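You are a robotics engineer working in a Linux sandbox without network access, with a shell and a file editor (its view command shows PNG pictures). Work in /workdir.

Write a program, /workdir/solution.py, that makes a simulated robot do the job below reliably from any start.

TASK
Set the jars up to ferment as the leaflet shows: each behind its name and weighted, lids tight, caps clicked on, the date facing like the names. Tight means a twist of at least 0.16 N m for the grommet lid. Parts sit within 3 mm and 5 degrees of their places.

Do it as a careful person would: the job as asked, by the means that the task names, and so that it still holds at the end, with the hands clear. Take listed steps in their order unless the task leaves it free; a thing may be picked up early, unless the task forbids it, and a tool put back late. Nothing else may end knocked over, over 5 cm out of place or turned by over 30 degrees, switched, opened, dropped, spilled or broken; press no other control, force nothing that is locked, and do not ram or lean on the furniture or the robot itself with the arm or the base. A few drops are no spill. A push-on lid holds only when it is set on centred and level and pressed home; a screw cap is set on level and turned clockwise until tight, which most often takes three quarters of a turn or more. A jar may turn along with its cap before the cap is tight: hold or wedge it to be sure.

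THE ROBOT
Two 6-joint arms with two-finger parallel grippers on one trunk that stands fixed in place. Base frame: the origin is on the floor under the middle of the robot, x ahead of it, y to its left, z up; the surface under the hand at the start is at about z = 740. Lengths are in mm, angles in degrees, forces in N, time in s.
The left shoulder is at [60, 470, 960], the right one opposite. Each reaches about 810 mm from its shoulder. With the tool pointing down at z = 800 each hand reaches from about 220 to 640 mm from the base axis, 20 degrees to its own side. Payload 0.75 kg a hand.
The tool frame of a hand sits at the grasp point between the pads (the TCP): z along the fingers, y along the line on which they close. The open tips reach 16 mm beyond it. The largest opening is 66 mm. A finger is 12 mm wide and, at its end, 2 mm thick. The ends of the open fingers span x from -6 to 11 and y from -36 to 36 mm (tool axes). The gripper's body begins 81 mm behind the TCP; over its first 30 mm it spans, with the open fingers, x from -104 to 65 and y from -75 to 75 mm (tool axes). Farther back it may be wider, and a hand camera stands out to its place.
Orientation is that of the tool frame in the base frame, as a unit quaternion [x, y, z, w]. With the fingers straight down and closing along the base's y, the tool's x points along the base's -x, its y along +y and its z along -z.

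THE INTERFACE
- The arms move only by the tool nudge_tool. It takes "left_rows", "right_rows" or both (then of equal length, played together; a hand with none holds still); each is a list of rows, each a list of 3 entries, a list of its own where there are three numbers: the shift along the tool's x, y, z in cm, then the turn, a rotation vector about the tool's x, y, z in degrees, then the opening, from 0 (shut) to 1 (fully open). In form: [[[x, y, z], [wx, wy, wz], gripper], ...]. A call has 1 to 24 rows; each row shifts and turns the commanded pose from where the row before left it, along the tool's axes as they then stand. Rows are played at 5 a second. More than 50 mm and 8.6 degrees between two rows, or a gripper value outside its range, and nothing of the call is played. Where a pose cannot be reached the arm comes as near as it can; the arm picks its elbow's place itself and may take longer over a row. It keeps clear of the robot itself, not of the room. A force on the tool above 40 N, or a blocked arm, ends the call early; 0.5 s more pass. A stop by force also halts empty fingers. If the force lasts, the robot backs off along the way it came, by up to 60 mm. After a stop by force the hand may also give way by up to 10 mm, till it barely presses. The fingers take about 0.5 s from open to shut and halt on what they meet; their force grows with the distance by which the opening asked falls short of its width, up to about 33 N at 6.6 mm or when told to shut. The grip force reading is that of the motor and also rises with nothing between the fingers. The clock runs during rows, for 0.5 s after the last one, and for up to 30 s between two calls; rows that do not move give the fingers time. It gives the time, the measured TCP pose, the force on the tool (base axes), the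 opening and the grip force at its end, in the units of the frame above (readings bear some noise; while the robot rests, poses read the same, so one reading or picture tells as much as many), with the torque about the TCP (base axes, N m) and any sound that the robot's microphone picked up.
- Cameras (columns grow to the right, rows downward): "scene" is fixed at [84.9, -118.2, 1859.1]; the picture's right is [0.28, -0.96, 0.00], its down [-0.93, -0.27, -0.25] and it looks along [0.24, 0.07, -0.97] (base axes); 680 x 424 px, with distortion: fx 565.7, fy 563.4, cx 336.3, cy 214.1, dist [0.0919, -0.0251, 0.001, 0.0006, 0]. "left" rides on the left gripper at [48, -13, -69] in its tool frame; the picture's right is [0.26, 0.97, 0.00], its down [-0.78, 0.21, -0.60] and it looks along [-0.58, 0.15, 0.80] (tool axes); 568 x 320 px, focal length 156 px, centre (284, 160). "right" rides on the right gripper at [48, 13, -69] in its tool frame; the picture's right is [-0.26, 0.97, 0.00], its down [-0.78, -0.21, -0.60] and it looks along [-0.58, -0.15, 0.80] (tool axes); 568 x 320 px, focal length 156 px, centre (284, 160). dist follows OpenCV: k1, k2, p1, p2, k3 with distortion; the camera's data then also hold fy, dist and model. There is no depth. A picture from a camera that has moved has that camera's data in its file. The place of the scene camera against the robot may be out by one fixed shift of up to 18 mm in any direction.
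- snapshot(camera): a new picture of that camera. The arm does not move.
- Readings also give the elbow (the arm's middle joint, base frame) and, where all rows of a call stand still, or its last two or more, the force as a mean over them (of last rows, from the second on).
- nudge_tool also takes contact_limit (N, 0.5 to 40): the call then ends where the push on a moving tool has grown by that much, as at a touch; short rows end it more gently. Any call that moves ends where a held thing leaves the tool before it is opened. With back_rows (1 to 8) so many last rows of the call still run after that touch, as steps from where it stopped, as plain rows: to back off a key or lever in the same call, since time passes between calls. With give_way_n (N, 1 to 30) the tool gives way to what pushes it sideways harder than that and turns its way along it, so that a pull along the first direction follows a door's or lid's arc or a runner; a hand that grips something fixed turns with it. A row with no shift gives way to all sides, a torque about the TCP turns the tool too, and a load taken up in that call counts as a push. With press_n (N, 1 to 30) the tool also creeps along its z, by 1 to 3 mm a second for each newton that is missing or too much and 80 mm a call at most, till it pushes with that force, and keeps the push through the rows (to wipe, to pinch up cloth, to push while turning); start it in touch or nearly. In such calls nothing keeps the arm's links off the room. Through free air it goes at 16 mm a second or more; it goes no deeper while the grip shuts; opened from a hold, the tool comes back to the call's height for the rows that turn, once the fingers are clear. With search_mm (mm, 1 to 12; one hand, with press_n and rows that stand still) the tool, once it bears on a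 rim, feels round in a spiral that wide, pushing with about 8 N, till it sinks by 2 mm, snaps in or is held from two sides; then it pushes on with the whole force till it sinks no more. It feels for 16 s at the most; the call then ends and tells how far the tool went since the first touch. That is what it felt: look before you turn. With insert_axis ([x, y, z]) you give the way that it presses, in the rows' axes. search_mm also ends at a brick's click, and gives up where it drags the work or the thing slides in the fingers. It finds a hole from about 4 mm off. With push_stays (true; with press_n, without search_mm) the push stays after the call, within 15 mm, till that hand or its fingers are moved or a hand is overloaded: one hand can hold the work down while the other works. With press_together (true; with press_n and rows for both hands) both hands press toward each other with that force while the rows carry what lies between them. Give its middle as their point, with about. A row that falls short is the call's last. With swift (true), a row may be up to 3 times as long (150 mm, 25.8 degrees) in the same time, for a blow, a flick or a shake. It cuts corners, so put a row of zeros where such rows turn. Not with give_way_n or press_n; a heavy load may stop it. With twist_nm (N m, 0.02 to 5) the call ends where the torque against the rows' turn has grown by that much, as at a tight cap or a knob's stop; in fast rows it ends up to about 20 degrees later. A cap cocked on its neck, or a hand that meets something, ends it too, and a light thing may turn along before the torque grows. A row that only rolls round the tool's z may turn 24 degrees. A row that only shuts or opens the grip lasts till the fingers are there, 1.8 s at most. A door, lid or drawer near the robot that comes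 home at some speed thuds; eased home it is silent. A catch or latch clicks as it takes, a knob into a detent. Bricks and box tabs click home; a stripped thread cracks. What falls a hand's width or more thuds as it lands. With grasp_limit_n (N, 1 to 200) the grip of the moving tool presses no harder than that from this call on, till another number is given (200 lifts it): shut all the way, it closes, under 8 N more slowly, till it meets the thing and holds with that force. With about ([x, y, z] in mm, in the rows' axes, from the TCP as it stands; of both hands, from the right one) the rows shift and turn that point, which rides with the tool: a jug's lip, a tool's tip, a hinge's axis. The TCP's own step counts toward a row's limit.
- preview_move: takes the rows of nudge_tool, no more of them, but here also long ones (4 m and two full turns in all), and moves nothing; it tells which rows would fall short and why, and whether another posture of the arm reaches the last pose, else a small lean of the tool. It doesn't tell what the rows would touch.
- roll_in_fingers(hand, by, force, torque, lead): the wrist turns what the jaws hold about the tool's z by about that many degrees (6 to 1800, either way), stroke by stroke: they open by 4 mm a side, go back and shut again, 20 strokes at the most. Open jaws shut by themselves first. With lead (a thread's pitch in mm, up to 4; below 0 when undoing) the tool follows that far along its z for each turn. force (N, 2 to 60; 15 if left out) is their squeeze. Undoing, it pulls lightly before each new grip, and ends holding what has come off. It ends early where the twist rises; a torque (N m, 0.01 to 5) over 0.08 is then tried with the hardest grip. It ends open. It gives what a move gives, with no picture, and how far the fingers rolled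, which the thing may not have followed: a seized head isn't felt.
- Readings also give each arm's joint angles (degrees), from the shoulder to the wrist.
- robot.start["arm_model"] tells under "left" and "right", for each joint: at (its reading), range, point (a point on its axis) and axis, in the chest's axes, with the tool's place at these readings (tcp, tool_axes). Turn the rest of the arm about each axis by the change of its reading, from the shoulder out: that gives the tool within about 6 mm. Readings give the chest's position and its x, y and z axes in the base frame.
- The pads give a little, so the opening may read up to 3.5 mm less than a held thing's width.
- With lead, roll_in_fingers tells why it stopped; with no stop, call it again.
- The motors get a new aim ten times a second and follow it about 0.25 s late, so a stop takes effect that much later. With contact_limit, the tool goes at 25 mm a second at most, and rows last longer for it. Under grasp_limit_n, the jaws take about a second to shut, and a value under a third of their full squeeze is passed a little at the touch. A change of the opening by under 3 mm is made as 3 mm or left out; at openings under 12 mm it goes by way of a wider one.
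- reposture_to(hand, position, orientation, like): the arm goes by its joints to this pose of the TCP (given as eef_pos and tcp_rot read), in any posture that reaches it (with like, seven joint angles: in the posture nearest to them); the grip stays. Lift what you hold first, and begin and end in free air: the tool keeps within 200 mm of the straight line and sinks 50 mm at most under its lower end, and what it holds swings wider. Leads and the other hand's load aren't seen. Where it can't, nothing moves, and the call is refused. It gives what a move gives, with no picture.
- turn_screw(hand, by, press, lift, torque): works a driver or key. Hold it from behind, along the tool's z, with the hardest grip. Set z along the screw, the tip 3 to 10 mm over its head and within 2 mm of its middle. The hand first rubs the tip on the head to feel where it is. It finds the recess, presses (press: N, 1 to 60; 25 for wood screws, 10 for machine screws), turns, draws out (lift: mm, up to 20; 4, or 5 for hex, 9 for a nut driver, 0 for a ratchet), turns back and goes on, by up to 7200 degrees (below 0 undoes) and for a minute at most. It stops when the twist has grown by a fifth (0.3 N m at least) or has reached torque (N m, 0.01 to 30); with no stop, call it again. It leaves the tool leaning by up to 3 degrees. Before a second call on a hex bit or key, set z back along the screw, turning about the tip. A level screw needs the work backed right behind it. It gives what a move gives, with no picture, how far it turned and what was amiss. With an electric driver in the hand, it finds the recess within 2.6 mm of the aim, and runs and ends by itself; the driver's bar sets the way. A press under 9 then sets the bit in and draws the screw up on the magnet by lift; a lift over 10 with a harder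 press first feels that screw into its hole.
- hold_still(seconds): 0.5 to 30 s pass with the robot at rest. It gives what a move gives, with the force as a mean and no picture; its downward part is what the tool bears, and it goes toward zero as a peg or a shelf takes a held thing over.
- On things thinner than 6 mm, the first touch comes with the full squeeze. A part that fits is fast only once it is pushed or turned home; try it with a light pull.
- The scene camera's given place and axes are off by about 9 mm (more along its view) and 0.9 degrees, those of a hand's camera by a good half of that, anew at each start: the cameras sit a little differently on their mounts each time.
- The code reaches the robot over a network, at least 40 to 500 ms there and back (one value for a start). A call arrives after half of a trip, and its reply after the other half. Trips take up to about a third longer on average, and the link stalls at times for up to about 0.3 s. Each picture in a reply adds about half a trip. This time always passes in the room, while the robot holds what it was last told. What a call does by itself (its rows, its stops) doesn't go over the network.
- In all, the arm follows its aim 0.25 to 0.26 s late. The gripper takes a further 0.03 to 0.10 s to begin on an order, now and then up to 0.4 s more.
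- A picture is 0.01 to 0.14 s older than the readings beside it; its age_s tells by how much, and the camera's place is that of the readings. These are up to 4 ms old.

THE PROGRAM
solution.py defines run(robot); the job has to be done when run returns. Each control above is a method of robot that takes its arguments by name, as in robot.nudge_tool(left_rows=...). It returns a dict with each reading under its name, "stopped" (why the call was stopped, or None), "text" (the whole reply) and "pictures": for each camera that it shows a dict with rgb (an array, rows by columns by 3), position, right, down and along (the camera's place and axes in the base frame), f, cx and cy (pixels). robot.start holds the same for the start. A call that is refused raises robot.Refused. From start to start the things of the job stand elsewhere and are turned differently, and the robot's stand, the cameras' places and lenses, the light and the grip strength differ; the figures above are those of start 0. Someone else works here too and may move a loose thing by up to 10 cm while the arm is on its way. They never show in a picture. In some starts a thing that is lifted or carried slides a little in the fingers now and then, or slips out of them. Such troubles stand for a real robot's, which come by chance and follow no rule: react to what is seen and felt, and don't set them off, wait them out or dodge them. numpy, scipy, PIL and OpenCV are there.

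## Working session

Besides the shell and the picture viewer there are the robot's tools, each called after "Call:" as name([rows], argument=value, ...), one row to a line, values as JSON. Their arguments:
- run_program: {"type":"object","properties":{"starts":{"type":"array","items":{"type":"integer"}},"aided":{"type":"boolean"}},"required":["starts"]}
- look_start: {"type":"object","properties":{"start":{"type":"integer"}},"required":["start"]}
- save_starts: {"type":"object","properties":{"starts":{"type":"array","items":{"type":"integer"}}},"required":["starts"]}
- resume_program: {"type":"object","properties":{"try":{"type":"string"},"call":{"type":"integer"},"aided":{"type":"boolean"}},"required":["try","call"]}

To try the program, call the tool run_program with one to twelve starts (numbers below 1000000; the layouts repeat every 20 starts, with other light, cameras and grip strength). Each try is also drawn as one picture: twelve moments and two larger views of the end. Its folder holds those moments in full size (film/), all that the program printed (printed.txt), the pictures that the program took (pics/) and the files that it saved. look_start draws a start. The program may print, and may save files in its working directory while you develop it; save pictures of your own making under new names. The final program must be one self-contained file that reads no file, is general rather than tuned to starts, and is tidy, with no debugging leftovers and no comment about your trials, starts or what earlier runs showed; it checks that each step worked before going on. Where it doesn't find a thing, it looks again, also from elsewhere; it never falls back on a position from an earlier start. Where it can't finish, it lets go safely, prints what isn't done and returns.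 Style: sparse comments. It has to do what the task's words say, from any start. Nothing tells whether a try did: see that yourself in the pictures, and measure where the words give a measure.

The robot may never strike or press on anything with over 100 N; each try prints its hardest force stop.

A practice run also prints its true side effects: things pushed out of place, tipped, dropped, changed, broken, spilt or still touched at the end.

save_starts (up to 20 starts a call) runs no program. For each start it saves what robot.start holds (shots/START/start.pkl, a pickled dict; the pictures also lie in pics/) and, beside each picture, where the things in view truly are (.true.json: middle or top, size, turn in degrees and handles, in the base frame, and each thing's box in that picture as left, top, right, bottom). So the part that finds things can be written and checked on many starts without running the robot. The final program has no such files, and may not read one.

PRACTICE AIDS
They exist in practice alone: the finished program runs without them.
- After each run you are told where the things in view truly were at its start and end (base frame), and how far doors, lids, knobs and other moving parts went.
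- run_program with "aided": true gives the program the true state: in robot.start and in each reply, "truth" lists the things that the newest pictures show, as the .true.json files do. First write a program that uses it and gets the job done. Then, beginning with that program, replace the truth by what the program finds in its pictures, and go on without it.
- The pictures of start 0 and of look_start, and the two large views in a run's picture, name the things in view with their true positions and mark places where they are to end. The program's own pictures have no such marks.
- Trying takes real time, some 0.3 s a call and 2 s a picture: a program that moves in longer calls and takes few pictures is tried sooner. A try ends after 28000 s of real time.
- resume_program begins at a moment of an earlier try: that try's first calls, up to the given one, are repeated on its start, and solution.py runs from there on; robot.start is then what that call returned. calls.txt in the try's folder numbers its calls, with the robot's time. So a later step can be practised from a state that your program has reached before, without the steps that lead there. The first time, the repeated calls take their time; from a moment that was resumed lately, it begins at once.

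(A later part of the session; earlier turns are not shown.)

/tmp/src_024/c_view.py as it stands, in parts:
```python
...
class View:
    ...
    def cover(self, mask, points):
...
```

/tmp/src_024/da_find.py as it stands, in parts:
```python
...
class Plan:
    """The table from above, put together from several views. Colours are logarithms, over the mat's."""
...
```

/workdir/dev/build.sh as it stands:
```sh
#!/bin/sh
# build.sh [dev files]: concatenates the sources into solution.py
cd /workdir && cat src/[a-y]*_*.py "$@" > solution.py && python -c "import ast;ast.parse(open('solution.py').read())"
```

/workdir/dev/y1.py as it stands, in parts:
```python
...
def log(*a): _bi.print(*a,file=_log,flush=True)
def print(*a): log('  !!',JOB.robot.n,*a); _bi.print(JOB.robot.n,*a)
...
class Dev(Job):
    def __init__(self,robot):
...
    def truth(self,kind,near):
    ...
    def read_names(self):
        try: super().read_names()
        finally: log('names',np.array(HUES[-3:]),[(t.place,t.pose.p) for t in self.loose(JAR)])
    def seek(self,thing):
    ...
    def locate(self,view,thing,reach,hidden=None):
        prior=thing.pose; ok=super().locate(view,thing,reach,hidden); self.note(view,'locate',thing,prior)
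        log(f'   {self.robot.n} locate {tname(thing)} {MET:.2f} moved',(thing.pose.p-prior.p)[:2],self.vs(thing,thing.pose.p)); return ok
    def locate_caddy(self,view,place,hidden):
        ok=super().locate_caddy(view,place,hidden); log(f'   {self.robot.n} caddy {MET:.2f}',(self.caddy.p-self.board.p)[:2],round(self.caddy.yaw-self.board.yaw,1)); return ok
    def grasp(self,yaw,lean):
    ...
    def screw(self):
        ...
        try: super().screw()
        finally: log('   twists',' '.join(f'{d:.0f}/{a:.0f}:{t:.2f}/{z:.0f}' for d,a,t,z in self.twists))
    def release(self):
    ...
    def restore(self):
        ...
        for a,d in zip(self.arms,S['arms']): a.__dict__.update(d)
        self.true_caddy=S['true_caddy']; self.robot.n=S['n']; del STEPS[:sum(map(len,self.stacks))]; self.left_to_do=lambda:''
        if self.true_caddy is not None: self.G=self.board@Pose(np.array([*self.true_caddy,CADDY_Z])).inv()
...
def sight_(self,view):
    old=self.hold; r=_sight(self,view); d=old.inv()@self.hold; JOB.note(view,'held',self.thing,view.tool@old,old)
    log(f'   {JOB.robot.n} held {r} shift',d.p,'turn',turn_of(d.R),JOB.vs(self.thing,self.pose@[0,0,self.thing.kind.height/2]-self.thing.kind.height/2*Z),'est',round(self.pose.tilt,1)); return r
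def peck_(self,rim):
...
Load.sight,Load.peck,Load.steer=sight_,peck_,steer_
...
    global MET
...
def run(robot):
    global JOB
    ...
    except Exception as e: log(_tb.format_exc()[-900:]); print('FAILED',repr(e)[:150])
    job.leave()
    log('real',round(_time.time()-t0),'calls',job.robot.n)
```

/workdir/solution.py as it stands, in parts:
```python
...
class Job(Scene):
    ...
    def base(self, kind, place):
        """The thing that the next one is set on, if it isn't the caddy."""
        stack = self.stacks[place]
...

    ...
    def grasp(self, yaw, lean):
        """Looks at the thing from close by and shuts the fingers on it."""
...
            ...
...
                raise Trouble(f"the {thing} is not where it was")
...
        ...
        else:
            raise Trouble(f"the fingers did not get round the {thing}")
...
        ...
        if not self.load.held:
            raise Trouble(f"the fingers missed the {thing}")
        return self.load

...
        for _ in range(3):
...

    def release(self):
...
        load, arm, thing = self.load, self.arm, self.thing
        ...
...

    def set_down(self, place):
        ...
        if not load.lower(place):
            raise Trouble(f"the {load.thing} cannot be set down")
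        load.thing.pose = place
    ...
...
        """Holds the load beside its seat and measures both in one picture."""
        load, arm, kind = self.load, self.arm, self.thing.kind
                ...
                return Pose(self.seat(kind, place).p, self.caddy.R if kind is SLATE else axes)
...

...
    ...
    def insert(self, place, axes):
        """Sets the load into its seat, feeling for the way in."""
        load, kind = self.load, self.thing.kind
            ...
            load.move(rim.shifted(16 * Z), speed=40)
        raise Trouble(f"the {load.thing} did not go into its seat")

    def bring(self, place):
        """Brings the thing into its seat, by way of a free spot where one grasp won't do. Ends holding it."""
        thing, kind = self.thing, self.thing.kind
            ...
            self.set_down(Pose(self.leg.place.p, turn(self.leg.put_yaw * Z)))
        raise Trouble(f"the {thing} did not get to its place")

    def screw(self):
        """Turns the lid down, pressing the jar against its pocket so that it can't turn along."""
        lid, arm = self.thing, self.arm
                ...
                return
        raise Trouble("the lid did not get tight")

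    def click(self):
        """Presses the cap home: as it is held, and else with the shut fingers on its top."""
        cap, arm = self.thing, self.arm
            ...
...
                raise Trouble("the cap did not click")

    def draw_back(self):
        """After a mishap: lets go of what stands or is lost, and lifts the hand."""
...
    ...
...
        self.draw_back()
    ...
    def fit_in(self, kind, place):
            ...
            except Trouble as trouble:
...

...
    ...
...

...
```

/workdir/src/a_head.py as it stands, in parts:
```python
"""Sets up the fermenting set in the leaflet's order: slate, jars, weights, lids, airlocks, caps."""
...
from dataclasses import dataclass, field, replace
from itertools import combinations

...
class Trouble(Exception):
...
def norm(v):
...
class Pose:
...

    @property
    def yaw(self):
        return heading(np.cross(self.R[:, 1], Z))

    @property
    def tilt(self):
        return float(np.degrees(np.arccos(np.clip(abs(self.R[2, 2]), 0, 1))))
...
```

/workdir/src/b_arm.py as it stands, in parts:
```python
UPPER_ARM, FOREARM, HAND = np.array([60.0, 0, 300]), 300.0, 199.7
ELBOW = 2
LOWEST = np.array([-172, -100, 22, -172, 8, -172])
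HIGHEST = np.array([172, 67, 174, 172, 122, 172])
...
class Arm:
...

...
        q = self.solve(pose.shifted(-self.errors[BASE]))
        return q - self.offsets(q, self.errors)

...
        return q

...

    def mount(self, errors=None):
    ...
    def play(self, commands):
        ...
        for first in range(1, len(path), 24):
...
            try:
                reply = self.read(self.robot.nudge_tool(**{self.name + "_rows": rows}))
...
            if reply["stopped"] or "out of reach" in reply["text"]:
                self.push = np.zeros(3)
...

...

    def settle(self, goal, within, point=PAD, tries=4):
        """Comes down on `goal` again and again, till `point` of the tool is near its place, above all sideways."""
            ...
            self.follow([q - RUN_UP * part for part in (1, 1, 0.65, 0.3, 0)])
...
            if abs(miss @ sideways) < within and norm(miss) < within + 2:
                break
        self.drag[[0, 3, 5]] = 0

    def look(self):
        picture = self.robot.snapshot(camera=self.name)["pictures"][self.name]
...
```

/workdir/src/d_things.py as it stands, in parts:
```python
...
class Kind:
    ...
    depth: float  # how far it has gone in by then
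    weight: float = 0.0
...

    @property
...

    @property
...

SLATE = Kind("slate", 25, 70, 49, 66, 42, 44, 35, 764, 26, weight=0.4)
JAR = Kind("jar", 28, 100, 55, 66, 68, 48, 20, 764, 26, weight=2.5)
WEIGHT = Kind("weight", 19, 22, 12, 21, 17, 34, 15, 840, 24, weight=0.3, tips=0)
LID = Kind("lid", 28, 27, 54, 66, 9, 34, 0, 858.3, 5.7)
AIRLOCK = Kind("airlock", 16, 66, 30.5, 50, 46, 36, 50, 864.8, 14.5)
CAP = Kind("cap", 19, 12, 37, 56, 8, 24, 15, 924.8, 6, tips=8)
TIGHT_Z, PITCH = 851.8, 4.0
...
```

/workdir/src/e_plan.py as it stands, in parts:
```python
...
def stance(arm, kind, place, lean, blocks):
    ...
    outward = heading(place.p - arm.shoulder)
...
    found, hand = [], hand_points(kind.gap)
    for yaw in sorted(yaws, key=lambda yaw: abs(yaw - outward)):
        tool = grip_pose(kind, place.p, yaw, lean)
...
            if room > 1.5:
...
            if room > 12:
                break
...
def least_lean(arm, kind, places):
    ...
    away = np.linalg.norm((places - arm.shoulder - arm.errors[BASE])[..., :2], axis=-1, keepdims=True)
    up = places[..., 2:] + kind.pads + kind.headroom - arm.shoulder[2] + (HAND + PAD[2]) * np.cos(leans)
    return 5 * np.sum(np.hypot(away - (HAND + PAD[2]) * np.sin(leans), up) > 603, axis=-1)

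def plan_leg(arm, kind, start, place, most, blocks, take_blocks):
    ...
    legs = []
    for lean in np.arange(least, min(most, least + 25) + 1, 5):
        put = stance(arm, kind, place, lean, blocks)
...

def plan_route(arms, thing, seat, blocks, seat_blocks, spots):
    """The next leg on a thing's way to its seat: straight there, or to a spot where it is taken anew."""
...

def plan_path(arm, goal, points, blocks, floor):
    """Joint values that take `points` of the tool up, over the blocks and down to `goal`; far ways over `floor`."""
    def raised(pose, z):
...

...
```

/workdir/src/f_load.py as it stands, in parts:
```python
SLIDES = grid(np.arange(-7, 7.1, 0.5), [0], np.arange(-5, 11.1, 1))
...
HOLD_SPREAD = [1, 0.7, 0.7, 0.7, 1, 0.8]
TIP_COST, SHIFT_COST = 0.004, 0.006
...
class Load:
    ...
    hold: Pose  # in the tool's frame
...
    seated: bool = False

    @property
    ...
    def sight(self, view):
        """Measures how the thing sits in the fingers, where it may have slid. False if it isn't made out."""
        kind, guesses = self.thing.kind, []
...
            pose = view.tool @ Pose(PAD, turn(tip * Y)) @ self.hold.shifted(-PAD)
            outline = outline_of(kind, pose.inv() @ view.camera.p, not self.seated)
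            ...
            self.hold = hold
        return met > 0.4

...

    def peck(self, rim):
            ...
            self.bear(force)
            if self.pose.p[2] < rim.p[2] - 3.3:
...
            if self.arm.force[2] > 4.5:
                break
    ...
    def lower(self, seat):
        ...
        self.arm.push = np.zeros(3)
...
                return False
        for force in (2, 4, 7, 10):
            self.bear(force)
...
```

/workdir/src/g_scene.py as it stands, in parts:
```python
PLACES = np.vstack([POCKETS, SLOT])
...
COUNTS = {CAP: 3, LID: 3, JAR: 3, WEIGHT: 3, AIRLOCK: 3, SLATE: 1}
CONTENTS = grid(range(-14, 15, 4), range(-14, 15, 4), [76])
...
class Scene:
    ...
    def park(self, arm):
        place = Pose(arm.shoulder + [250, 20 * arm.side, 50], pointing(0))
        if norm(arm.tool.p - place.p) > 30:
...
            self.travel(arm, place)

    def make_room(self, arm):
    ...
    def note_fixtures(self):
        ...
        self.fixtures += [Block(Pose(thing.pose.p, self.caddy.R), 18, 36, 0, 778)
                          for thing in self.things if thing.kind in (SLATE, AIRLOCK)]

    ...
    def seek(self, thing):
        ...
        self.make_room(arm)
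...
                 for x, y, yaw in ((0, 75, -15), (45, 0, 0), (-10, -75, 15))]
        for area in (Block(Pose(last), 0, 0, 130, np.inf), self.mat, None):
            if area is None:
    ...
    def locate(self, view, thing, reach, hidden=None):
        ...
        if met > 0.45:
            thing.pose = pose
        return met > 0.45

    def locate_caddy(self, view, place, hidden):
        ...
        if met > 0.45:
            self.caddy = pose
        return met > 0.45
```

```bash
cd /workdir; python - <<'EOF'
import re
def edit(path, pairs):
    s=open(path).read()
    for a,b in pairs:
        assert s.count(a)==1,(path,a,s.count(a))
        s=s.replace(a,b)
    open(path,'w').write(s)

edit('src/b_arm.py',[
('''    def joints_for(self, pose):
        q = self.solve(pose.shifted(-self.errors[BASE]))
        return q - self.offsets(q, self.errors)
''','''    def joints_at(self, pose):
        q = self.solve(pose.shifted(-self.errors[BASE]))
        return q - self.offsets(q, self.errors)

    def joints_for(self, pose, spare=0.0):
        """Joint values for the pose, drawn in towards the shoulder till the elbow is bent well enough."""
        q, least = self.joints_at(pose), LOWEST[ELBOW] + spare
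        while q[ELBOW] < least:
            pose = pose.shifted((0.3 + 0.15 * (least - q[ELBOW])) * unit(at_height(self.shoulder - pose.p, 0)))
            q = self.joints_at(pose)
        return q

    def within_reach(self, pose, spare=0.0):
        return self.tool_at(self.joints_for(pose, spare))
'''),
('''        q = self.joints_for(pose)
        return bool(''','''        q = self.joints_at(pose)
        return bool('''),
('''LOWEST = np''','''ELBOW = 2
LOWEST = np'''),
('''            rows, pose = [], self.chain(self.command)[0]
            for self.command in path[first:first + 24]:
                goal = self.chain(self.command)[0]
                step, pose = pose.inv() @ goal, goal
                rows.append([(step.p / 10).tolist(), turn_of(step.R).tolist(), self.grip / WIDEST])
            reply = self.read(self.robot.nudge_tool(**{self.name + "_rows": rows}))
''','''            part = path[first - 1:first + 24]
            poses = [self.chain(command)[0] for command in part]
            steps = [a.inv() @ b for a, b in zip(poses, poses[1:])]
            rows = [[(step.p / 10).tolist(), turn_of(step.R).tolist(), self.grip / WIDEST] for step in steps]
            try:
                reply = self.read(self.robot.nudge_tool(**{self.name + "_rows": rows}))
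            except self.robot.Refused as refusal:
                raise Trouble(str(refusal)) from refusal
            self.command = part[-1]
'''),
('''    def settle(self, goal''','''    def learn(self, gain, most):
        """Trims the commands by a part of what the joints fall short."""
        self.trim = np.clip(self.trim + np.clip(gain * (self.aim - self.q), -most, most), -3, 3)

    def settle(self, goal'''),
('''            miss = self.tool @ point - goal @ point
            self.trim += np.clip(max(0.85 / (1 + 0.7 * k), 0.3) * (q - self.q), -2, 2)
''','''            miss = self.tool @ point - self.goal @ point
            self.learn(max(0.85 / (1 + 0.7 * k), 0.3), 2)
'''),
('''        self.drag[[0, 3, 5]] = 0
        return miss
''','''        self.drag[[0, 3, 5]] = 0
'''),
('''        self.reply = reply
''',''),
])

edit('src/d_things.py',[
('''    weight: float = 0.0

''','''    weight: float = 0.0
    tips: int = 18  # the most that it is taken to tip in the fingers

    @property
    def headroom(self):
        return self.depth + 16

'''),
('Kind("slate", 25, 70, 5, 30, 52, 38, 30, 764, 26, 0.4)','Kind("slate", 25, 70, 49, 66, 42, 44, 35, 764, 26, weight=0.4)'),
('764, 26, 2.5)','764, 26, weight=2.5)'),
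('840, 24, 0.3)','840, 24, weight=0.3, tips=0)'),
('924.8, 6)','924.8, 6, tips=8)'),
])

edit('src/e_plan.py',[
('''    yaws = outward + np.arange(-90, 91, 15)
    if kind is SLATE:
        yaws = [heading(place.R[:, 0]) - 90 * arm.side]
''','''    yaws = [place.yaw] if kind is SLATE else outward + np.arange(-90, 91, 15)
'''),
('''        if arm.reaches(tool, 3) and arm.reaches(tool.shifted(kind.lift * Z), 3):
            room = clearance(tool @ hand, blocks)
            if room > 1.5:
                found.append((abs(yaw - outward) / 12 + 2 * max(12 - room, 0), yaw))
''','''        above = tool.shifted(kind.headroom * Z)
        if arm.reaches(tool, 2) and arm.reaches(above, 2):
            room, stretch = clearance(tool @ hand, blocks), max(45 - arm.joints_at(above)[ELBOW], 0)
            if room > 1.5:
                found.append((abs(yaw - outward) / 12 + 2 * max(12 - room, 0) + 0.4 * stretch, yaw))
'''),
('kind.pads + kind.lift - arm.shoulder[2]','kind.pads + kind.headroom - arm.shoulder[2]'),
('up) > 600,','up) > 603,'),
('min(most, least + 20)','min(most, least + 25)'),
('''def within_reach(arm, pose, spare=0.0):
    """The pose, drawn in towards the shoulder as far as need be."""
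    while arm.joints_for(pose)[2] < LOWEST[2] + spare + 0.1:
        pose = pose.shifted(4 * unit(at_height(arm.shoulder - pose.p, 0)))
    return pose


''',''),
('return within_reach(arm, Pose(at_height(pose.p, max(z, pose.p[2])), pose.R))','return arm.within_reach(Pose(at_height(pose.p, max(z, pose.p[2])), pose.R))'),
])

edit('src/f_load.py',[
('''    seated: bool = False
''','''    origin: Pose = None  # where it was taken
    seated: bool = False
'''),
('''where it may have slid. Gives the hidden parts of the picture."""
        kind, guesses = self.thing.kind, []
        for tip in (0, -4, 4, -8, 8, -13, 13, -18, 18):
''','''where it may have slid. False if it isn't made out."""
        kind, guesses = self.thing.kind, []
        for tip in TIPPINGS[abs(TIPPINGS) <= kind.tips]:
'''),
('''        self.met = met
        return view.cover(view.hidden.copy(), view.tool @ self.hold @ bulk(kind))
''','''        return met > 0.4

    def hides(self, view):
        return view.cover(view.hidden.copy(), view.tool @ self.hold @ bulk(self.thing.kind))
'''),
('''HOLD_SPREAD =''','''TIPPINGS = np.array([0, -4, 4, -8, 8, -13, 13, -18, 18])
HOLD_SPREAD ='''),
('''            if self.pose.p[2] < rim.p[2] - 3.3:
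                return True
''','''            if self.pose.p[2] < rim.p[2] - 3.3:
                return norm((self.pose.p - rim.p)[:2]) < 5
'''),
('''        self.move(seat.shifted(-Z), speed=30)
        for force''','''        start, end = self.arm.goal @ self.hold, seat.shifted(-Z)
        stages = int((start.p[2] - end.p[2]) / 9) + 1
        for stage in range(1, stages + 1):
            self.move(start.towards(end, stage / stages), speed=30)
            if stage < stages and self.arm.force[2] > 9:
                return False
        for force'''),
])

edit('src/g_scene.py',[
('''        if norm(arm.tool.p - place.p) > 30:
            self.travel(arm, place)
''','''        if norm(arm.tool.p - place.p) > 30:
            arm.grip = WIDEST
            self.travel(arm, place)
'''),
('''        self.travel(arm, within_reach(arm, pose, 8))
''','''        arm.grip = WIDEST
        self.travel(arm, arm.within_reach(pose, 8))
'''),
('''            self.hues = hues
''',''),
('''        views = [self.view_over(arm, last + [x, y, 0], yaw) for x, y, yaw in ((0, 75, -15), (45, 0, 0), (-10, -75, 15))]
''','''        outward = heading(last - arm.shoulder)
        views = [self.view_over(arm, last + turn(outward * Z) @ [x, y, 0], outward + yaw)
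                 for x, y, yaw in ((0, 75, -15), (45, 0, 0), (-10, -75, 15))]
'''),
('''            thing.pose = pose
        self.met = met
''','''            thing.pose = pose
'''),
('''            self.caddy = pose
        self.met = met
''','''            self.caddy = pose
'''),
])
EOF
cat > src/h_job.py <<'EOF'


STEPS = ([(SLATE, 3)] + [(kind, k) for kind in (JAR, WEIGHT, LID) for k in (2, 1, 0)]
         + [(kind, k) for kind in (AIRLOCK, CAP) for k in (0, 1, 2)])
SWING = 160  # degrees that the wrist turns to either side


class Job(Scene):
    def __init__(self, robot):
        super().__init__(robot)
        self.arm, self.thing, self.leg = self.arms[0], None, None  # those at work

    def base(self, kind, place):
        """The thing that the next one is set on, if it isn't the caddy."""
        stack = self.stacks[place]
        return None if kind in (SLATE, JAR) else stack[0] if kind in (WEIGHT, LID) else stack[-1]

    def seat(self, kind, place):
        base = self.base(kind, place)
        return Pose(at_height(base.pose.p if base else self.caddy @ PLACES[place], kind.seat), self.caddy.R)

    def grasp(self, yaw, lean):
        """Looks at the thing from close by and shuts the fingers on it."""
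        arm, thing, kind = self.arm, self.thing, self.thing.kind
        self.make_room(arm)
        arm.grip = kind.gap
        grip = grip_pose(kind, thing.pose.p, yaw, lean)
        self.travel(arm, grip.shifted(kind.lift * Z))
        for height, within, tries, reach in ((kind.lift, 3, 2, 8), (kind.lift - 6, 1.2, 4, 4)):
            arm.settle(grip.shifted(height * Z), within, tries=tries)
            expected = thing.pose.p
            if not self.locate(arm.look(), thing, reach) or norm(thing.pose.p - expected) > reach - 1:
                raise Trouble(f"the {thing} is not where it was")
            yaw = thing.pose.yaw if kind is SLATE else yaw
            grip = grip_pose(kind, thing.pose.p, yaw, lean)
        leeway = np.array([2.5, 2.5, 5] if kind.tall else [2, 2.5, 2])
        for attempt in range(8):
            arm.move(grip.shifted(5 * Z), speed=50)
            arm.move(grip, speed=15)
            miss = (arm.tool @ PAD - grip @ PAD) @ turn(yaw * Z)
            if np.all(abs(miss) < leeway * (1 + 0.07 * attempt)):
                break
            arm.learn(0.5, 1)
            arm.move(grip.shifted(12 * Z), speed=40)
        else:
            raise Trouble(f"the fingers did not get round the {thing}")
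        origin = thing.pose if kind is SLATE else Pose(thing.pose.p, turn(arm.tool.yaw * Z))
        hold = arm.tool.inv() @ origin
        hold.p[1] = 0
        arm.fingers(0)
        self.load = Load(arm, thing, hold, origin)
        if not self.load.held:
            raise Trouble(f"the fingers missed the {thing}")
        return self.load

    def stands(self):
        """Looks from where the hand is, and from a little higher, whether the thing stands where it should."""
        for _ in range(3):
            if self.locate(self.arm.look(), self.thing, 6):
                return True
            self.arm.move(self.arm.goal.shifted(8 * Z) @ Pose(np.zeros(3), turn(8 * Z)), speed=60, rest=1)
        return False

    def release(self):
        """Opens the fingers on the standing thing, draws back and looks at it."""
        load, arm, thing = self.load, self.arm, self.thing
        arm.drag[:] = 0
        load.bear(1)
        thing.pose = Pose(at_height(load.pose.p, thing.pose.p[2]), turn(load.pose.yaw * Z))
        arm.push, self.load = np.zeros(3), None
        arm.fingers(thing.kind.gap)
        arm.move(arm.goal.shifted(thing.kind.lift * Z), speed=60, rest=1)
        if not self.stands():
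            raise Trouble(f"the {thing} does not stand where it was set")

    def set_down(self, place):
        load = self.load
        above = place.shifted(max(load.thing.kind.lift - 10, 25) * Z)
        self.travel(load.arm, load.tool_for(above))
        load.settle(above, 2, 3)
        load.sight(load.arm.look())
        load.move(above, speed=50)
        if not load.lower(place):
            raise Trouble(f"the {load.thing} cannot be set down")
        load.thing.pose = place
        self.release()

    def aim_at(self, place, axes, side):
        """Holds the load beside its seat and measures both in one picture."""
        load, arm, kind = self.load, self.arm, self.thing.kind
        base, seat = self.base(kind, place), Pose(self.seat(kind, place).p, axes)
        tool = load.tool_for(seat.shifted((kind.depth + 20) * Z))
        points = np.vstack([hand_points(kind.width), load.hold @ thing_points(kind)])
        for aside in np.array([side, -side, 0]) * (8 if kind is SLATE else 2 * kind.radius + 8):
            beside = tool.shifted(aside * tool.R[:, 1])
            if aside and not (arm.reaches(beside, 2) and clearance(beside @ points, self.blocks(load.thing)) > 8):
                continue
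            self.travel(arm, beside)
            arm.settle(beside, 4, tries=1)
            view = arm.look()
            if not load.sight(view):
                continue
            hidden = load.hides(view)
            if self.locate(view, base, 5, hidden) if base else self.locate_caddy(view, place, hidden):
                return Pose(self.seat(kind, place).p, self.caddy.R if kind is SLATE else axes)
        raise Trouble(f"the {load.thing} and its seat are not in sight")

    def sits(self, seat):
        """A look shows whether a tall thing went in, or only gave way in the fingers."""
        load, kind = replace(self.load, seated=True), self.thing.kind
        return not kind.tall or load.sight(self.arm.look()) and norm(load.pose.p - seat.p) < kind.depth / 2

    def insert(self, place, axes):
        """Sets the load into its seat, feeling for the way in."""
        load, kind = self.load, self.thing.kind
        for attempt in range(12):
            seat = self.aim_at(place, axes, self.arm.side * (-1) ** (attempt // 2))
            spread = min(0.25 * attempt, 1.6) * turn(137.5 * attempt * Z)[:, 0]
            rim = seat.shifted(kind.depth * Z + spread)
            load.move(rim.shifted(16 * Z), rim.shifted(10 * Z), speed=70)
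            load.settle(rim.shifted(10 * Z), 0.5, 6)
            if any(load.peck(rim) for _ in range(3)) and load.lower(seat) and self.sits(seat):
                load.thing.pose, load.seated = seat, True
                return
            load.arm.push = kind.weight * Z
            load.move(rim.shifted(16 * Z), speed=40)
        raise Trouble(f"the {load.thing} did not go into its seat")

    def bring(self, place):
        """Brings the thing into its seat, by way of a free spot where one grasp won't do. Ends holding it."""
        thing, kind = self.thing, self.thing.kind
        for _ in range(4):
            seat = self.seat(kind, place)
            if not self.load:
                self.leg = plan_route(self.arms, thing, seat, self.blocks(thing),
                                      self.blocks(thing, *self.stacks[place]), self.spots())
                self.arm = self.leg.arm
                self.grasp(self.leg.take_yaw, self.leg.lean)
                self.arm.push, self.arm.snapped = kind.weight * Z, False
                self.arm.move(self.arm.goal.shifted(kind.lift * Z), speed=60)
            if self.leg.last:
                yaw = heading(seat.p - self.arm.shoulder) + SWING if kind is LID else self.leg.put_yaw
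                return self.insert(place, seat.R if kind is SLATE else turn(yaw * Z))
            self.set_down(Pose(self.leg.place.p, turn(self.leg.put_yaw * Z)))
        raise Trouble(f"the {thing} did not get to its place")

    def screw(self):
        """Turns the lid down, pressing the jar against its pocket so that it can't turn along."""
        lid, arm = self.thing, self.arm
        inward, yaw = unit(at_height(arm.shoulder - lid.pose.p, 0)), heading(lid.pose.p - arm.shoulder) + SWING
        free = []
        for down, aside in ((4, 0), (8, 6), (11, 7.5), (14, 9)):
            load = self.load or self.grasp(yaw, 0)
            load.seated, start = True, lid.pose.p
            load.move(Pose(start, turn(yaw * Z)), speed=30)
            load.bear(down, aside * inward)
            turned = tight = 0
            while turned < 2 * SWING and tight < 2:
                turned = min(turned + (80 if not aside else 10 if tight else 32), 2 * SWING)
                lid.pose = Pose(at_height(start, max(start[2] - PITCH * turned / 360, TIGHT_Z)))
                load.move(Pose(lid.pose.p, turn((yaw - turned) * Z)), rest=bool(aside))
                twist = arm.torque[2]
                if not aside:
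                    free.append(twist)
                tight = tight + 1 if twist > min(np.median(free), 0.12) + 0.18 else 0
            load.move(Pose(lid.pose.p, turn((yaw - turned + 1.5 * bool(tight)) * Z)))
            for force in (8, 8, 8, 4) if aside else ():
                load.steer(lid.pose, force)
            self.release()
            if tight >= 2 and lid.pose.p[2] < TIGHT_Z + 1.6:
                return
        raise Trouble("the lid did not get tight")

    def click(self):
        """Presses the cap home: as it is held, and else with the shut fingers on its top."""
        cap, arm = self.thing, self.arm
        if self.load:
            self.load.click(cap.pose, 24)
            self.release()
        if not arm.snapped:
            axes = pointing(heading(cap.pose.p - arm.shoulder), self.leg.lean)
            tool = Pose(cap.pose.p + CAP.height * Z - axes @ TIPS, axes)
            finger = Load(arm, cap, tool.inv() @ cap.pose)
            arm.grip = 0
            self.travel(arm, tool.shifted(18 * Z))
            finger.settle(cap.pose.shifted(10 * Z), 1, 4)
            finger.move(cap.pose, speed=20)
            finger.click(cap.pose, 30)
            arm.push, arm.grip = np.zeros(3), CAP.gap
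            arm.move(grip_pose(CAP, cap.pose.p, arm.goal.yaw, self.leg.lean).shifted(CAP.lift * Z), speed=40, rest=2)
            if not (self.stands() and arm.snapped):
                raise Trouble("the cap did not click")

    def draw_back(self):
        """After a mishap: lets go of what stands or is lost, and lifts the hand."""
        arm, load, kind = self.arm, self.load, self.thing.kind
        if load and not load.held and not load.seated:
            load.thing.pose = Pose(at_height(load.pose.p, load.origin.p[2]), load.origin.R)
        if load and (load.seated or not load.held):
            self.load = None
        arm.push = kind.weight * Z * bool(self.load)
        arm.relax()
        if not self.load:
            arm.fingers(kind.gap)
        arm.move(arm.goal.shifted(np.clip(1010 - arm.goal.p[2], 0, kind.lift) * Z), speed=50)

    def recover(self, place, put_back):
        """Finds out where the thing is after a mishap. True if it is in its seat."""
        self.draw_back()
        thing, kind, last = self.thing, self.thing.kind, self.thing.pose
        if self.load:
            if put_back and kind not in (SLATE, AIRLOCK):
                self.set_down(self.load.origin)
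            return False
        seat = self.seat(kind, place)
        if norm((last.p - seat.p)[:2]) < 40:
            thing.pose = last if abs(last.p[2] - seat.p[2]) < 8 else seat
            self.travel(self.arm, grip_pose(kind, seat.p, self.leg.put_yaw, self.leg.lean).shifted(kind.lift * Z))
            if self.stands():
                return True
        self.seek(thing)
        return False

    def fit_in(self, kind, place):
        seat = self.seat(kind, place)
        self.thing = min((thing for thing in self.loose(kind) if thing.place in (None, place)),
                         key=lambda thing: norm(thing.pose.p - seat.p))
        for attempt in range(8):
            try:
                if not (attempt and self.recover(place, put_back=attempt % 2 == 0)):
                    self.bring(place)
                if kind is LID:
                    self.screw()
                elif kind is CAP:
                    self.click()
                elif self.load:
                    self.release()
                return self.stacks[place].append(self.thing)
            except Trouble as trouble:
                print(f"{trouble}.")
        raise Trouble(f"the {self.thing} could not be fitted")

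    def leave(self):
        """Puts back what is still held, and takes the hands away."""
        with suppress(Trouble):
            if self.load:
                self.draw_back()
            if self.load:
                self.set_down(self.load.origin)
        with suppress(Trouble):
            if self.load:
                self.load.seated = True
                self.draw_back()
        for arm in self.arms:
            with suppress(Trouble):
                self.park(arm)

    def left_to_do(self):
        steps = STEPS[sum(map(len, self.stacks)):]
        return ", ".join(f"{kind.name} ({PLACE_NAMES[place]})" for kind, place in steps)

    def work(self):
        self.survey()
        for kind, place in STEPS:
            self.fit_in(kind, place)
EOF
cat > src/z_run.py <<'EOF'


def run(robot):
    job = Job(robot)
    try:
        job.work()
        print("The jars are set up.")
    except Trouble as trouble:
        print(f"Giving up: {trouble}. Not done: {job.left_to_do()}.")
    finally:
        job.leave()
EOF
python - <<'EOF'
def edit(path, pairs):
    s=open(path).read()
    for a,b in pairs:
        assert s.count(a)==1,(path,a,s.count(a))
        s=s.replace(a,b)
    open(path,'w').write(s)
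edit('/workdir/src/a_head.py',[('from dataclasses','from contextlib import suppress\nfrom dataclasses')])
edit('/workdir/src/d_things.py',[('''    @property
    def headroom''','''    @property
    def tall(self):
        return self.height > 50

    @property
    def headroom''')])
edit('/workdir/src/g_scene.py',[('''COUNTS =''','''PLACE_NAMES = ("left pocket", "middle pocket", "right pocket", "slot")
COUNTS =''')])
edit('/workdir/dev/y1.py',[
("super().__init__(robot); self.robot=robot; self.twists=[]; self.G=None; self.seen={}","super().__init__(robot); self.robot=robot; self.twists=[]; self.G=None; self.seen={}; self.hues=[]"),
("{self.met:.2f} moved","{MET:.2f} moved"),("caddy {self.met:.2f}","caddy {MET:.2f}"),
("held {self.met:.2f} shift","held {r} shift"),
("np.array(self.hues)","np.array(HUES[-3:])"),
("' '.join(f'{d}/{a}:{t:.2f}/{p[2]:.0f}' for d,a,t,p in self.twists)","' '.join(f'{d:.0f}/{a:.0f}:{t:.2f}/{z:.0f}' for d,a,t,z in self.twists)"),
("del STEPS[:sum(map(len,self.stacks))]","del STEPS[:sum(map(len,self.stacks))]; self.left_to_do=lambda:''"),
("def run(robot):","""MET=0; HUES=[]; _sight2,_hue,_move=sight,Plan.hue,Load.move
def sight(*a,**k):
    global MET
    r=_sight2(*a,**k); MET=r[1]; return r
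def hue_(self,*a,**k):
    HUES.append(_hue(self,*a,**k)); return HUES[-1]
def move_(self,*poses,**k):
    _move(self,*poses,**k)
    if 'rest' in k: JOB.twists.append((-self.arm.push[2],wrap(heading(poses[-1].p-self.arm.shoulder)-poses[-1].yaw)+160,self.arm.torque[2],self.pose.p[2]-TIGHT_Z))
Plan.hue,Load.move=hue_,move_
def run(robot):"""),
("    log('real'","    job.leave()\n    log('real'"),
])
EOF
dev/build.sh dev/rec.py dev/y1.py dev/y2.py && python dev/plan2.py 0 1 4 5 7 9 13 15 16
```

```text
0 [300.  50.]  s:R0(12) j:L0 j:L0 j:L0 w:L5 w:L0 w:L0 l:L0 l:L0 l:R20(12)L0 a:R30 a:R5 a:R0 c:R15(8)L0 c:R10 c:R0 6
1 [ 350. -100.]  s:R0(9) j:L0R5 j:L20 j:L0 w:L10R5 w:L15 w:L0 l:R0 l:R10R0 l:L15L0 a:R0 a:R0 a:R5 c:R0 c:R0 c:R0 7
4 [400. -50.]  s:R0(9) j:L0R20 j:L15 j:L0 w:L15R15 w:L15 w:L0 l:R0 l:R15R0 l:L15L0 a:R20 a:R0 a:R5 c:R15(8) c:R0 c:R0 3
5 [300.   0.]  s:R0(11) j:L15 j:L0 j:L0 w:L15 w:L0 w:L0 l:R0 l:L0 l:L0 a:R15 a:R0 a:R0 c:R15(10) c:R0 c:R0 4
7 [300. -50.]  s:R0(10) j:L10R0 j:L0 j:L0 w:L10R0 w:L5 w:L0 l:R0 l:R0 l:L0 a:R5 a:R0 a:R5 c:R10 c:R0 c:R0 3
9 [ 400. -150.]  s:R0 j:L0R0 j:L15R0 j:L15 w:L10R0 w:L0R0 w:L15 l:R0 l:R0 l:R15R0 a:R0 a:R5 a:R5 c:R0 c:R0 c:R0 6
13 [400.  50.]  s:R10(17) j:L15 j:L0 j:L0 w:L15 w:L0 w:L0 l:R15R0 l:L20(8)L0 l:L0 a:R40 a:R20 a:R0 c:FAIL c:R15 c:R0 4
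15 [ 400. -100.]  s:R0(8) j:L0R10 j:L20(13) j:L5 w:L10R5(8) w:L10R5(8) w:L5 l:R0 l:R10R0 l:L25L0 a:R10 a:R0 a:R5 c:R10 c:R0 c:R0 9
16 [ 300. -100.]  s:R0(9) j:L0R5 j:L15 j:L0 w:L0R5 w:L15 w:L0 l:R0 l:R0(21) l:R10R0 a:R0 a:R0 a:R5 c:R0 c:R0 c:R0 9
```

```bash
cd /workdir; cat > dev/g2.py <<'EOF'
src=open('/workdir/dev/plan2.py').read()
src=src.replace("        try:\n","        if (kind.name,place)==(os.environ['K'],int(os.environ['P'])): break\n        try:\n")
import os
exec(src)
kind=th.kind; print(th.pose.p,seat.p)
B,SB=job.blocks(th),job.blocks(th,*job.stacks[place])
for arm in job.arms:
    print(arm.name,'least',least_lean(arm,kind,th.pose.p),least_lean(arm,kind,seat.p))
    for lean in range(0,40,5): print('  ',lean,stance(arm,kind,th.pose,lean,B),stance(arm,kind,seat,lean,SB))
EOF
K=cap P=0 python dev/g2.py 13; K=lid P=1 python dev/g2.py 16
```

```text
13 [400.  50.]  s:R10(17) j:L15 j:L0 j:L0 w:L15 w:L0 w:L0 l:R15R0 l:L20(8)L0 l:L0 a:R40 a:R20 a:R0 c: 2
[ 355. -170.  754.] [400. 150. 925.]
left least 30 0
   0 None (np.float64(0.0), np.float64(-43.28112143838024))
   5 None (np.float64(0.0), np.float64(-43.28112143838024))
   10 None (np.float64(0.0), np.float64(-43.28112143838024))
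   15 None (np.float64(0.0), np.float64(-43.28112143838024))
   20 None (np.float64(0.0), np.float64(-43.28112143838024))
   25 None (np.float64(0.0), np.float64(-43.28112143838024))
   30 None (np.float64(0.0), np.float64(-43.28112143838024))
   35 None (np.float64(0.0), np.float64(-43.28112143838024))
right least 0 40
   0 (np.float64(1.25), np.float64(30.500891834787744)) None
   5 (np.float64(1.25), np.float64(30.500891834787744)) None
   10 (np.float64(1.25), np.float64(30.500891834787744)) None
   15 (np.float64(0.0), np.float64(45.500891834787744)) None
   20 (np.float64(0.0), np.float64(45.500891834787744)) None
   25 (np.float64(1.25), np.float64(60.500891834787744)) None
   30 (np.float64(2.5000000000000004), np.float64(75.50089183478775)) None
   35 (np.float64(1.25), np.float64(60.500891834787744)) None
16 [ 300. -100.]  s:R0(9) j:L0R5 j:L15 j:L0 w:L0R5 w:L15 w:L0 l:R0 l: 4
[ 462. -149.  754.] [ 300. -100.  858.]
left least 40 10
   0 None None
   5 None None
   10 None (np.float64(5.860727040267324), np.float64(-67.18342435395324))
   15 None (np.float64(0.0), np.float64(-67.18342435395324))
   20 None (np.float64(0.0), np.float64(-67.18342435395324))
   25 None (np.float64(0.0), np.float64(-67.18342435395324))
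   30 None (np.float64(0.0), np.float64(-67.18342435395324))
   35 None (np.float64(0.0), np.float64(-67.18342435395324))
right least 0 0
   0 (np.float64(20.84262841755435), np.float64(53.62152987687323)) (np.float64(0.0), np.float64(57.052400384893296))
   5 (np.float64(8.313579953794942), np.float64(38.62152987687323)) (np.float64(0.0), np.float64(57.052400384893296))
   10 (np.float64(0.0), np.float64(38.62152987687323)) (np.float64(0.0), np.float64(57.052400384893296))
   15 (np.float64(0.0), np.float64(38.62152987687323)) (np.float64(0.0), np.float64(57.052400384893296))
   20 (np.float64(0.0), np.float64(38.62152987687323)) (np.float64(0.0), np.float64(57.052400384893296))
   25 (np.float64(4.194660043849353), np.float64(38.62152987687323)) (np.float64(0.0), np.float64(57.052400384893296))
   30 (np.float64(2.5000000000000004), np.float64(68.62152987687324)) (np.float64(1.560291047471992), np.float64(57.052400384893296))
   35 (np.float64(3.8986598237622734), np.float64(68.62152987687324)) (np.float64(3.75), np.float64(12.052400384893296))
```

```bash
cd /workdir; python - <<'EOF'
s=open('src/e_plan.py').read()
a=s.index('def plan_route'); b=s.index('def plan_path')
s=s[:a]+'''def relays(arms, thing, seat, blocks, seat_blocks, spots):
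    """Costs and first legs of routes by way of a free spot, where the thing is taken anew."""
    kind = thing.kind
    room = np.min([block.distance(spots + Z) for block in blocks], axis=0) - kind.radius
    spots, room = spots[room > 6], room[room > 6]
    way = np.linalg.norm(spots - thing.pose.p, axis=1)
    for first, second in product(arms, arms):
        leans = [np.maximum(least_lean(arm, kind, spots), least_lean(arm, kind, end.p))
                 for arm, end in ((first, thing.pose), (second, seat))]
        guess = leans[0] + 2 * leans[1] + np.maximum(22 - room, 0) + 0.02 * way
        tried, found = [], 0
        for k in np.argsort(guess):
            if found == 6 or len(tried) == 40:
                break
            if leans[0][k] > 35 or leans[1][k] > kind.lean or any(norm(spots[k] - spot.p) < 17 for spot in tried):
                continue
            tried.append(Pose(spots[k]))
            two = plan_leg(second, kind, tried[-1], seat, kind.lean, seat_blocks, blocks)
            one = two and plan_leg(first, kind, thing.pose, tried[-1], 35, blocks, blocks)
            if one:
                found += 1
                yield 18 + 0.5 * one.cost + two.cost + 0.2 * guess[k], one


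def plan_route(arms, thing, seat, blocks, seat_blocks, spots):
    """The next leg on a thing's way to its seat."""
    direct = [plan_leg(arm, thing.kind, thing.pose, seat, thing.kind.lean, seat_blocks, blocks) for arm in arms]
    routes = [(leg.cost, replace(leg, last=True)) for leg in direct if leg]
    if thing.kind.stands_alone and not any(cost < 18 for cost, _ in routes):
        routes += relays(arms, thing, seat, blocks, seat_blocks, spots)
    if not routes:
        raise Trouble(f"no arm can bring the {thing} to its place")
    return min(routes, key=lambda route: route[0])[1]


'''+s[b:]
s=s.replace("""                found.append((abs(yaw - outward) / 12 + 2 * max(12 - room, 0) + 0.4 * stretch, yaw))
""","""                cramp = 2 * max(12 - room, 0) + 4 * max(5 - room, 0)
                found.append((abs(yaw - outward) / 12 + cramp + 0.4 * stretch, yaw))
""")
open('src/e_plan.py','w').write(s)
def edit(path, pairs):
    s=open(path).read()
    for a,b in pairs:
        assert s.count(a)==1,(path,a,s.count(a))
        s=s.replace(a,b)
    open(path,'w').write(s)
edit('src/a_head.py',[('import combinations','import combinations, product')])
edit('src/d_things.py',[('''in the fingers

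''','''in the fingers
    stands_alone: bool = True

'''),('weight=0.4)','weight=0.4, stands_alone=False)'),('864.8, 14.5)','864.8, 14.5, stands_alone=False)')])
edit('src/h_job.py',[('kind not in (SLATE, AIRLOCK)','kind.stands_alone')])
edit('src/g_scene.py',[('if thing.kind in (SLATE, AIRLOCK)]','if not thing.kind.stands_alone]')])
EOF
nproc; for s in "0 1 2 3 4" "5 6 7 8 9" "10 11 12 13 14" "15 16 17 18 19"; do python dev/plan2.py $s & done; wait
```

```text
2
5 [300.   0.]  s:R0(11) j:L15 j:L0 j:L0 w:L15 w:L0 w:L0 l:R0 l:L0 l:L0 a:R15 a:R0 a:R0 c:R15(10) c:R0 c:R0 9
6 [ 350. -100.]  s:R0(9) j:L0R5 j:L20 j:L0 w:L10R5 w:L15 w:L0 l:R0 l:R0 l:L15L0 a:R0 a:R0 a:R5 c:R0 c:R0 c:R0 7
7 [300. -50.]  s:R0(10) j:L10R0 j:L0 j:L0 w:L10R0 w:L5 w:L0 l:R0 l:R0 l:L0 a:R5 a:R0 a:R5 c:R10 c:R0 c:R0 11
8 [300. -50.]  s:R0(10) j:L5R0 j:L0 j:L0 w:L5(11)R0 w:L5 w:L0 l:R0 l:R0 l:L0 a:R5 a:R0 a:R5 c:R10 c:R0 c:R0 10
9 [ 400. -150.]  s:R0 j:L0R0 j:L15R0 j:L15 w:R15(16) w:L0R5 w:L15 l:R0 l:R0 l:R15R0 a:R0 a:R5 a:R5 c:R0 c:R0 c:R0 7
0 [300.  50.]  s:R0(12) j:L0 j:L0 j:L0 w:L5 w:L0 w:L0 l:L0 l:L0 l:R20(11)L0 a:R30 a:R5 a:R0 c:R10L5 c:R10 c:R0 14
1 [ 350. -100.]  s:R0(9) j:L0R5 j:L20 j:L0 w:L10R5 w:L15 w:L0 l:R0 l:R10R0 l:L15L0 a:R0 a:R0 a:R5 c:R0 c:R0 c:R0 8
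2 [ 350. -100.]  s:R0(9) j:L0R5 j:L20 j:L0 w:L10R5 w:L15 w:L0 l:R0 l:R0(13) l:L15L0 a:R0 a:R0 a:R5 c:R0 c:R0 c:R0 6
3 [300.  50.]  s:R0(12) j:L0 j:L0 j:L0 w:L5 w:L0 w:L0 l:R0 l:L0 l:L0 a:R30 a:R5 a:R0 c:R10L5 c:R10 c:R0 11
4 [400. -50.]  s:R0(9) j:L0R20 j:L15 j:L0 w:L10R10 w:L15 w:L0 l:R0 l:R15R0 l:L15L0 a:R20 a:R0 a:R5 c:R15(8) c:R0 c:R0 6
15 [ 400. -100.]  s:R0(8) j:L0R10 j:L20(13) j:L5 w:L10R5(8) w:L0R10 w:L5 l:R0 l:R10R0 l:L25L0 a:R10 a:R0 a:R5 c:R10 c:R0 c:R0 10
16 [ 300. -100.]  s:R0(9) j:L0R5 j:L15 j:L0 w:L0(9)R0 w:L15 w:L0 l:R0 l:R10R0 l:R10R0 a:R0 a:R0 a:R5 c:R0 c:R0 c:R0 9
17 [300. -50.]  s:R0(10) j:L10R0 j:L0 j:L0 w:L10R0 w:L5 w:L0 l:R0 l:R0 l:L0 a:R5 a:R0 a:R5 c:R10 c:R0 c:R0 10
18 [300. -50.]  s:R0(10) j:L5R0 j:L0 j:L0 w:L5R0 w:L5 w:L0 l:R0 l:R0 l:L0 a:R5 a:R0 a:R5 c:R10 c:R0 c:R0 10
19 [ 300. -100.]  s:R0(9) j:L0R5 j:L15 j:L0 w:L0(9)R0 w:L15 w:L0 l:R0 l:R0 l:L5L0 a:R0 a:R0 a:R5 c:R0 c:R0 c:R0 6
10 [300. -50.]  s:R0(10) j:L5R0 j:L0 j:L0 w:L5(11)R0 w:L5 w:L0 l:R0 l:R0 l:L0 a:R5 a:R0 a:R5 c:R10 c:R0 c:R0 11
11 [300.  50.]  s:R0(12) j:L0 j:L0 j:L0 w:L5 w:L0 w:L0 l:R0 l:L10L0 l:L10L0 a:R30 a:R5 a:R0 c:R10L5 c:R10 c:R0 18
12 [ 350. -100.]  s:R0(9) j:L0R5 j:L20 j:L0 w:L10R5 w:L15 w:L0 l:R0 l:R0 l:R15R0 a:R0 a:R0 a:R5 c:R0 c:R0 c:R0 6
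13 [400.  50.]  s:R10(17) j:L15 j:L0 j:L0 w:L15 w:L0 w:L0 l:R15R0 l:L20(8)L0 l:L0 a:R40 a:R20 a:R0 c:R35L25(15)L0 c:R15 c:R0 11
14 [300. -50.]  s:R0(10) j:L0R5 j:L0 j:L0 w:L0(12)R0(12) w:L5 w:L0 l:R0 l:R0 l:L0 a:R5 a:R0 a:R5 c:R10 c:R0 c:R0 5
```

```bash
cd /workdir; dev/build.sh dev/rec.py dev/y1.py dev/y2.py; cat dev/y2.py
```

```text
LAST=1
```

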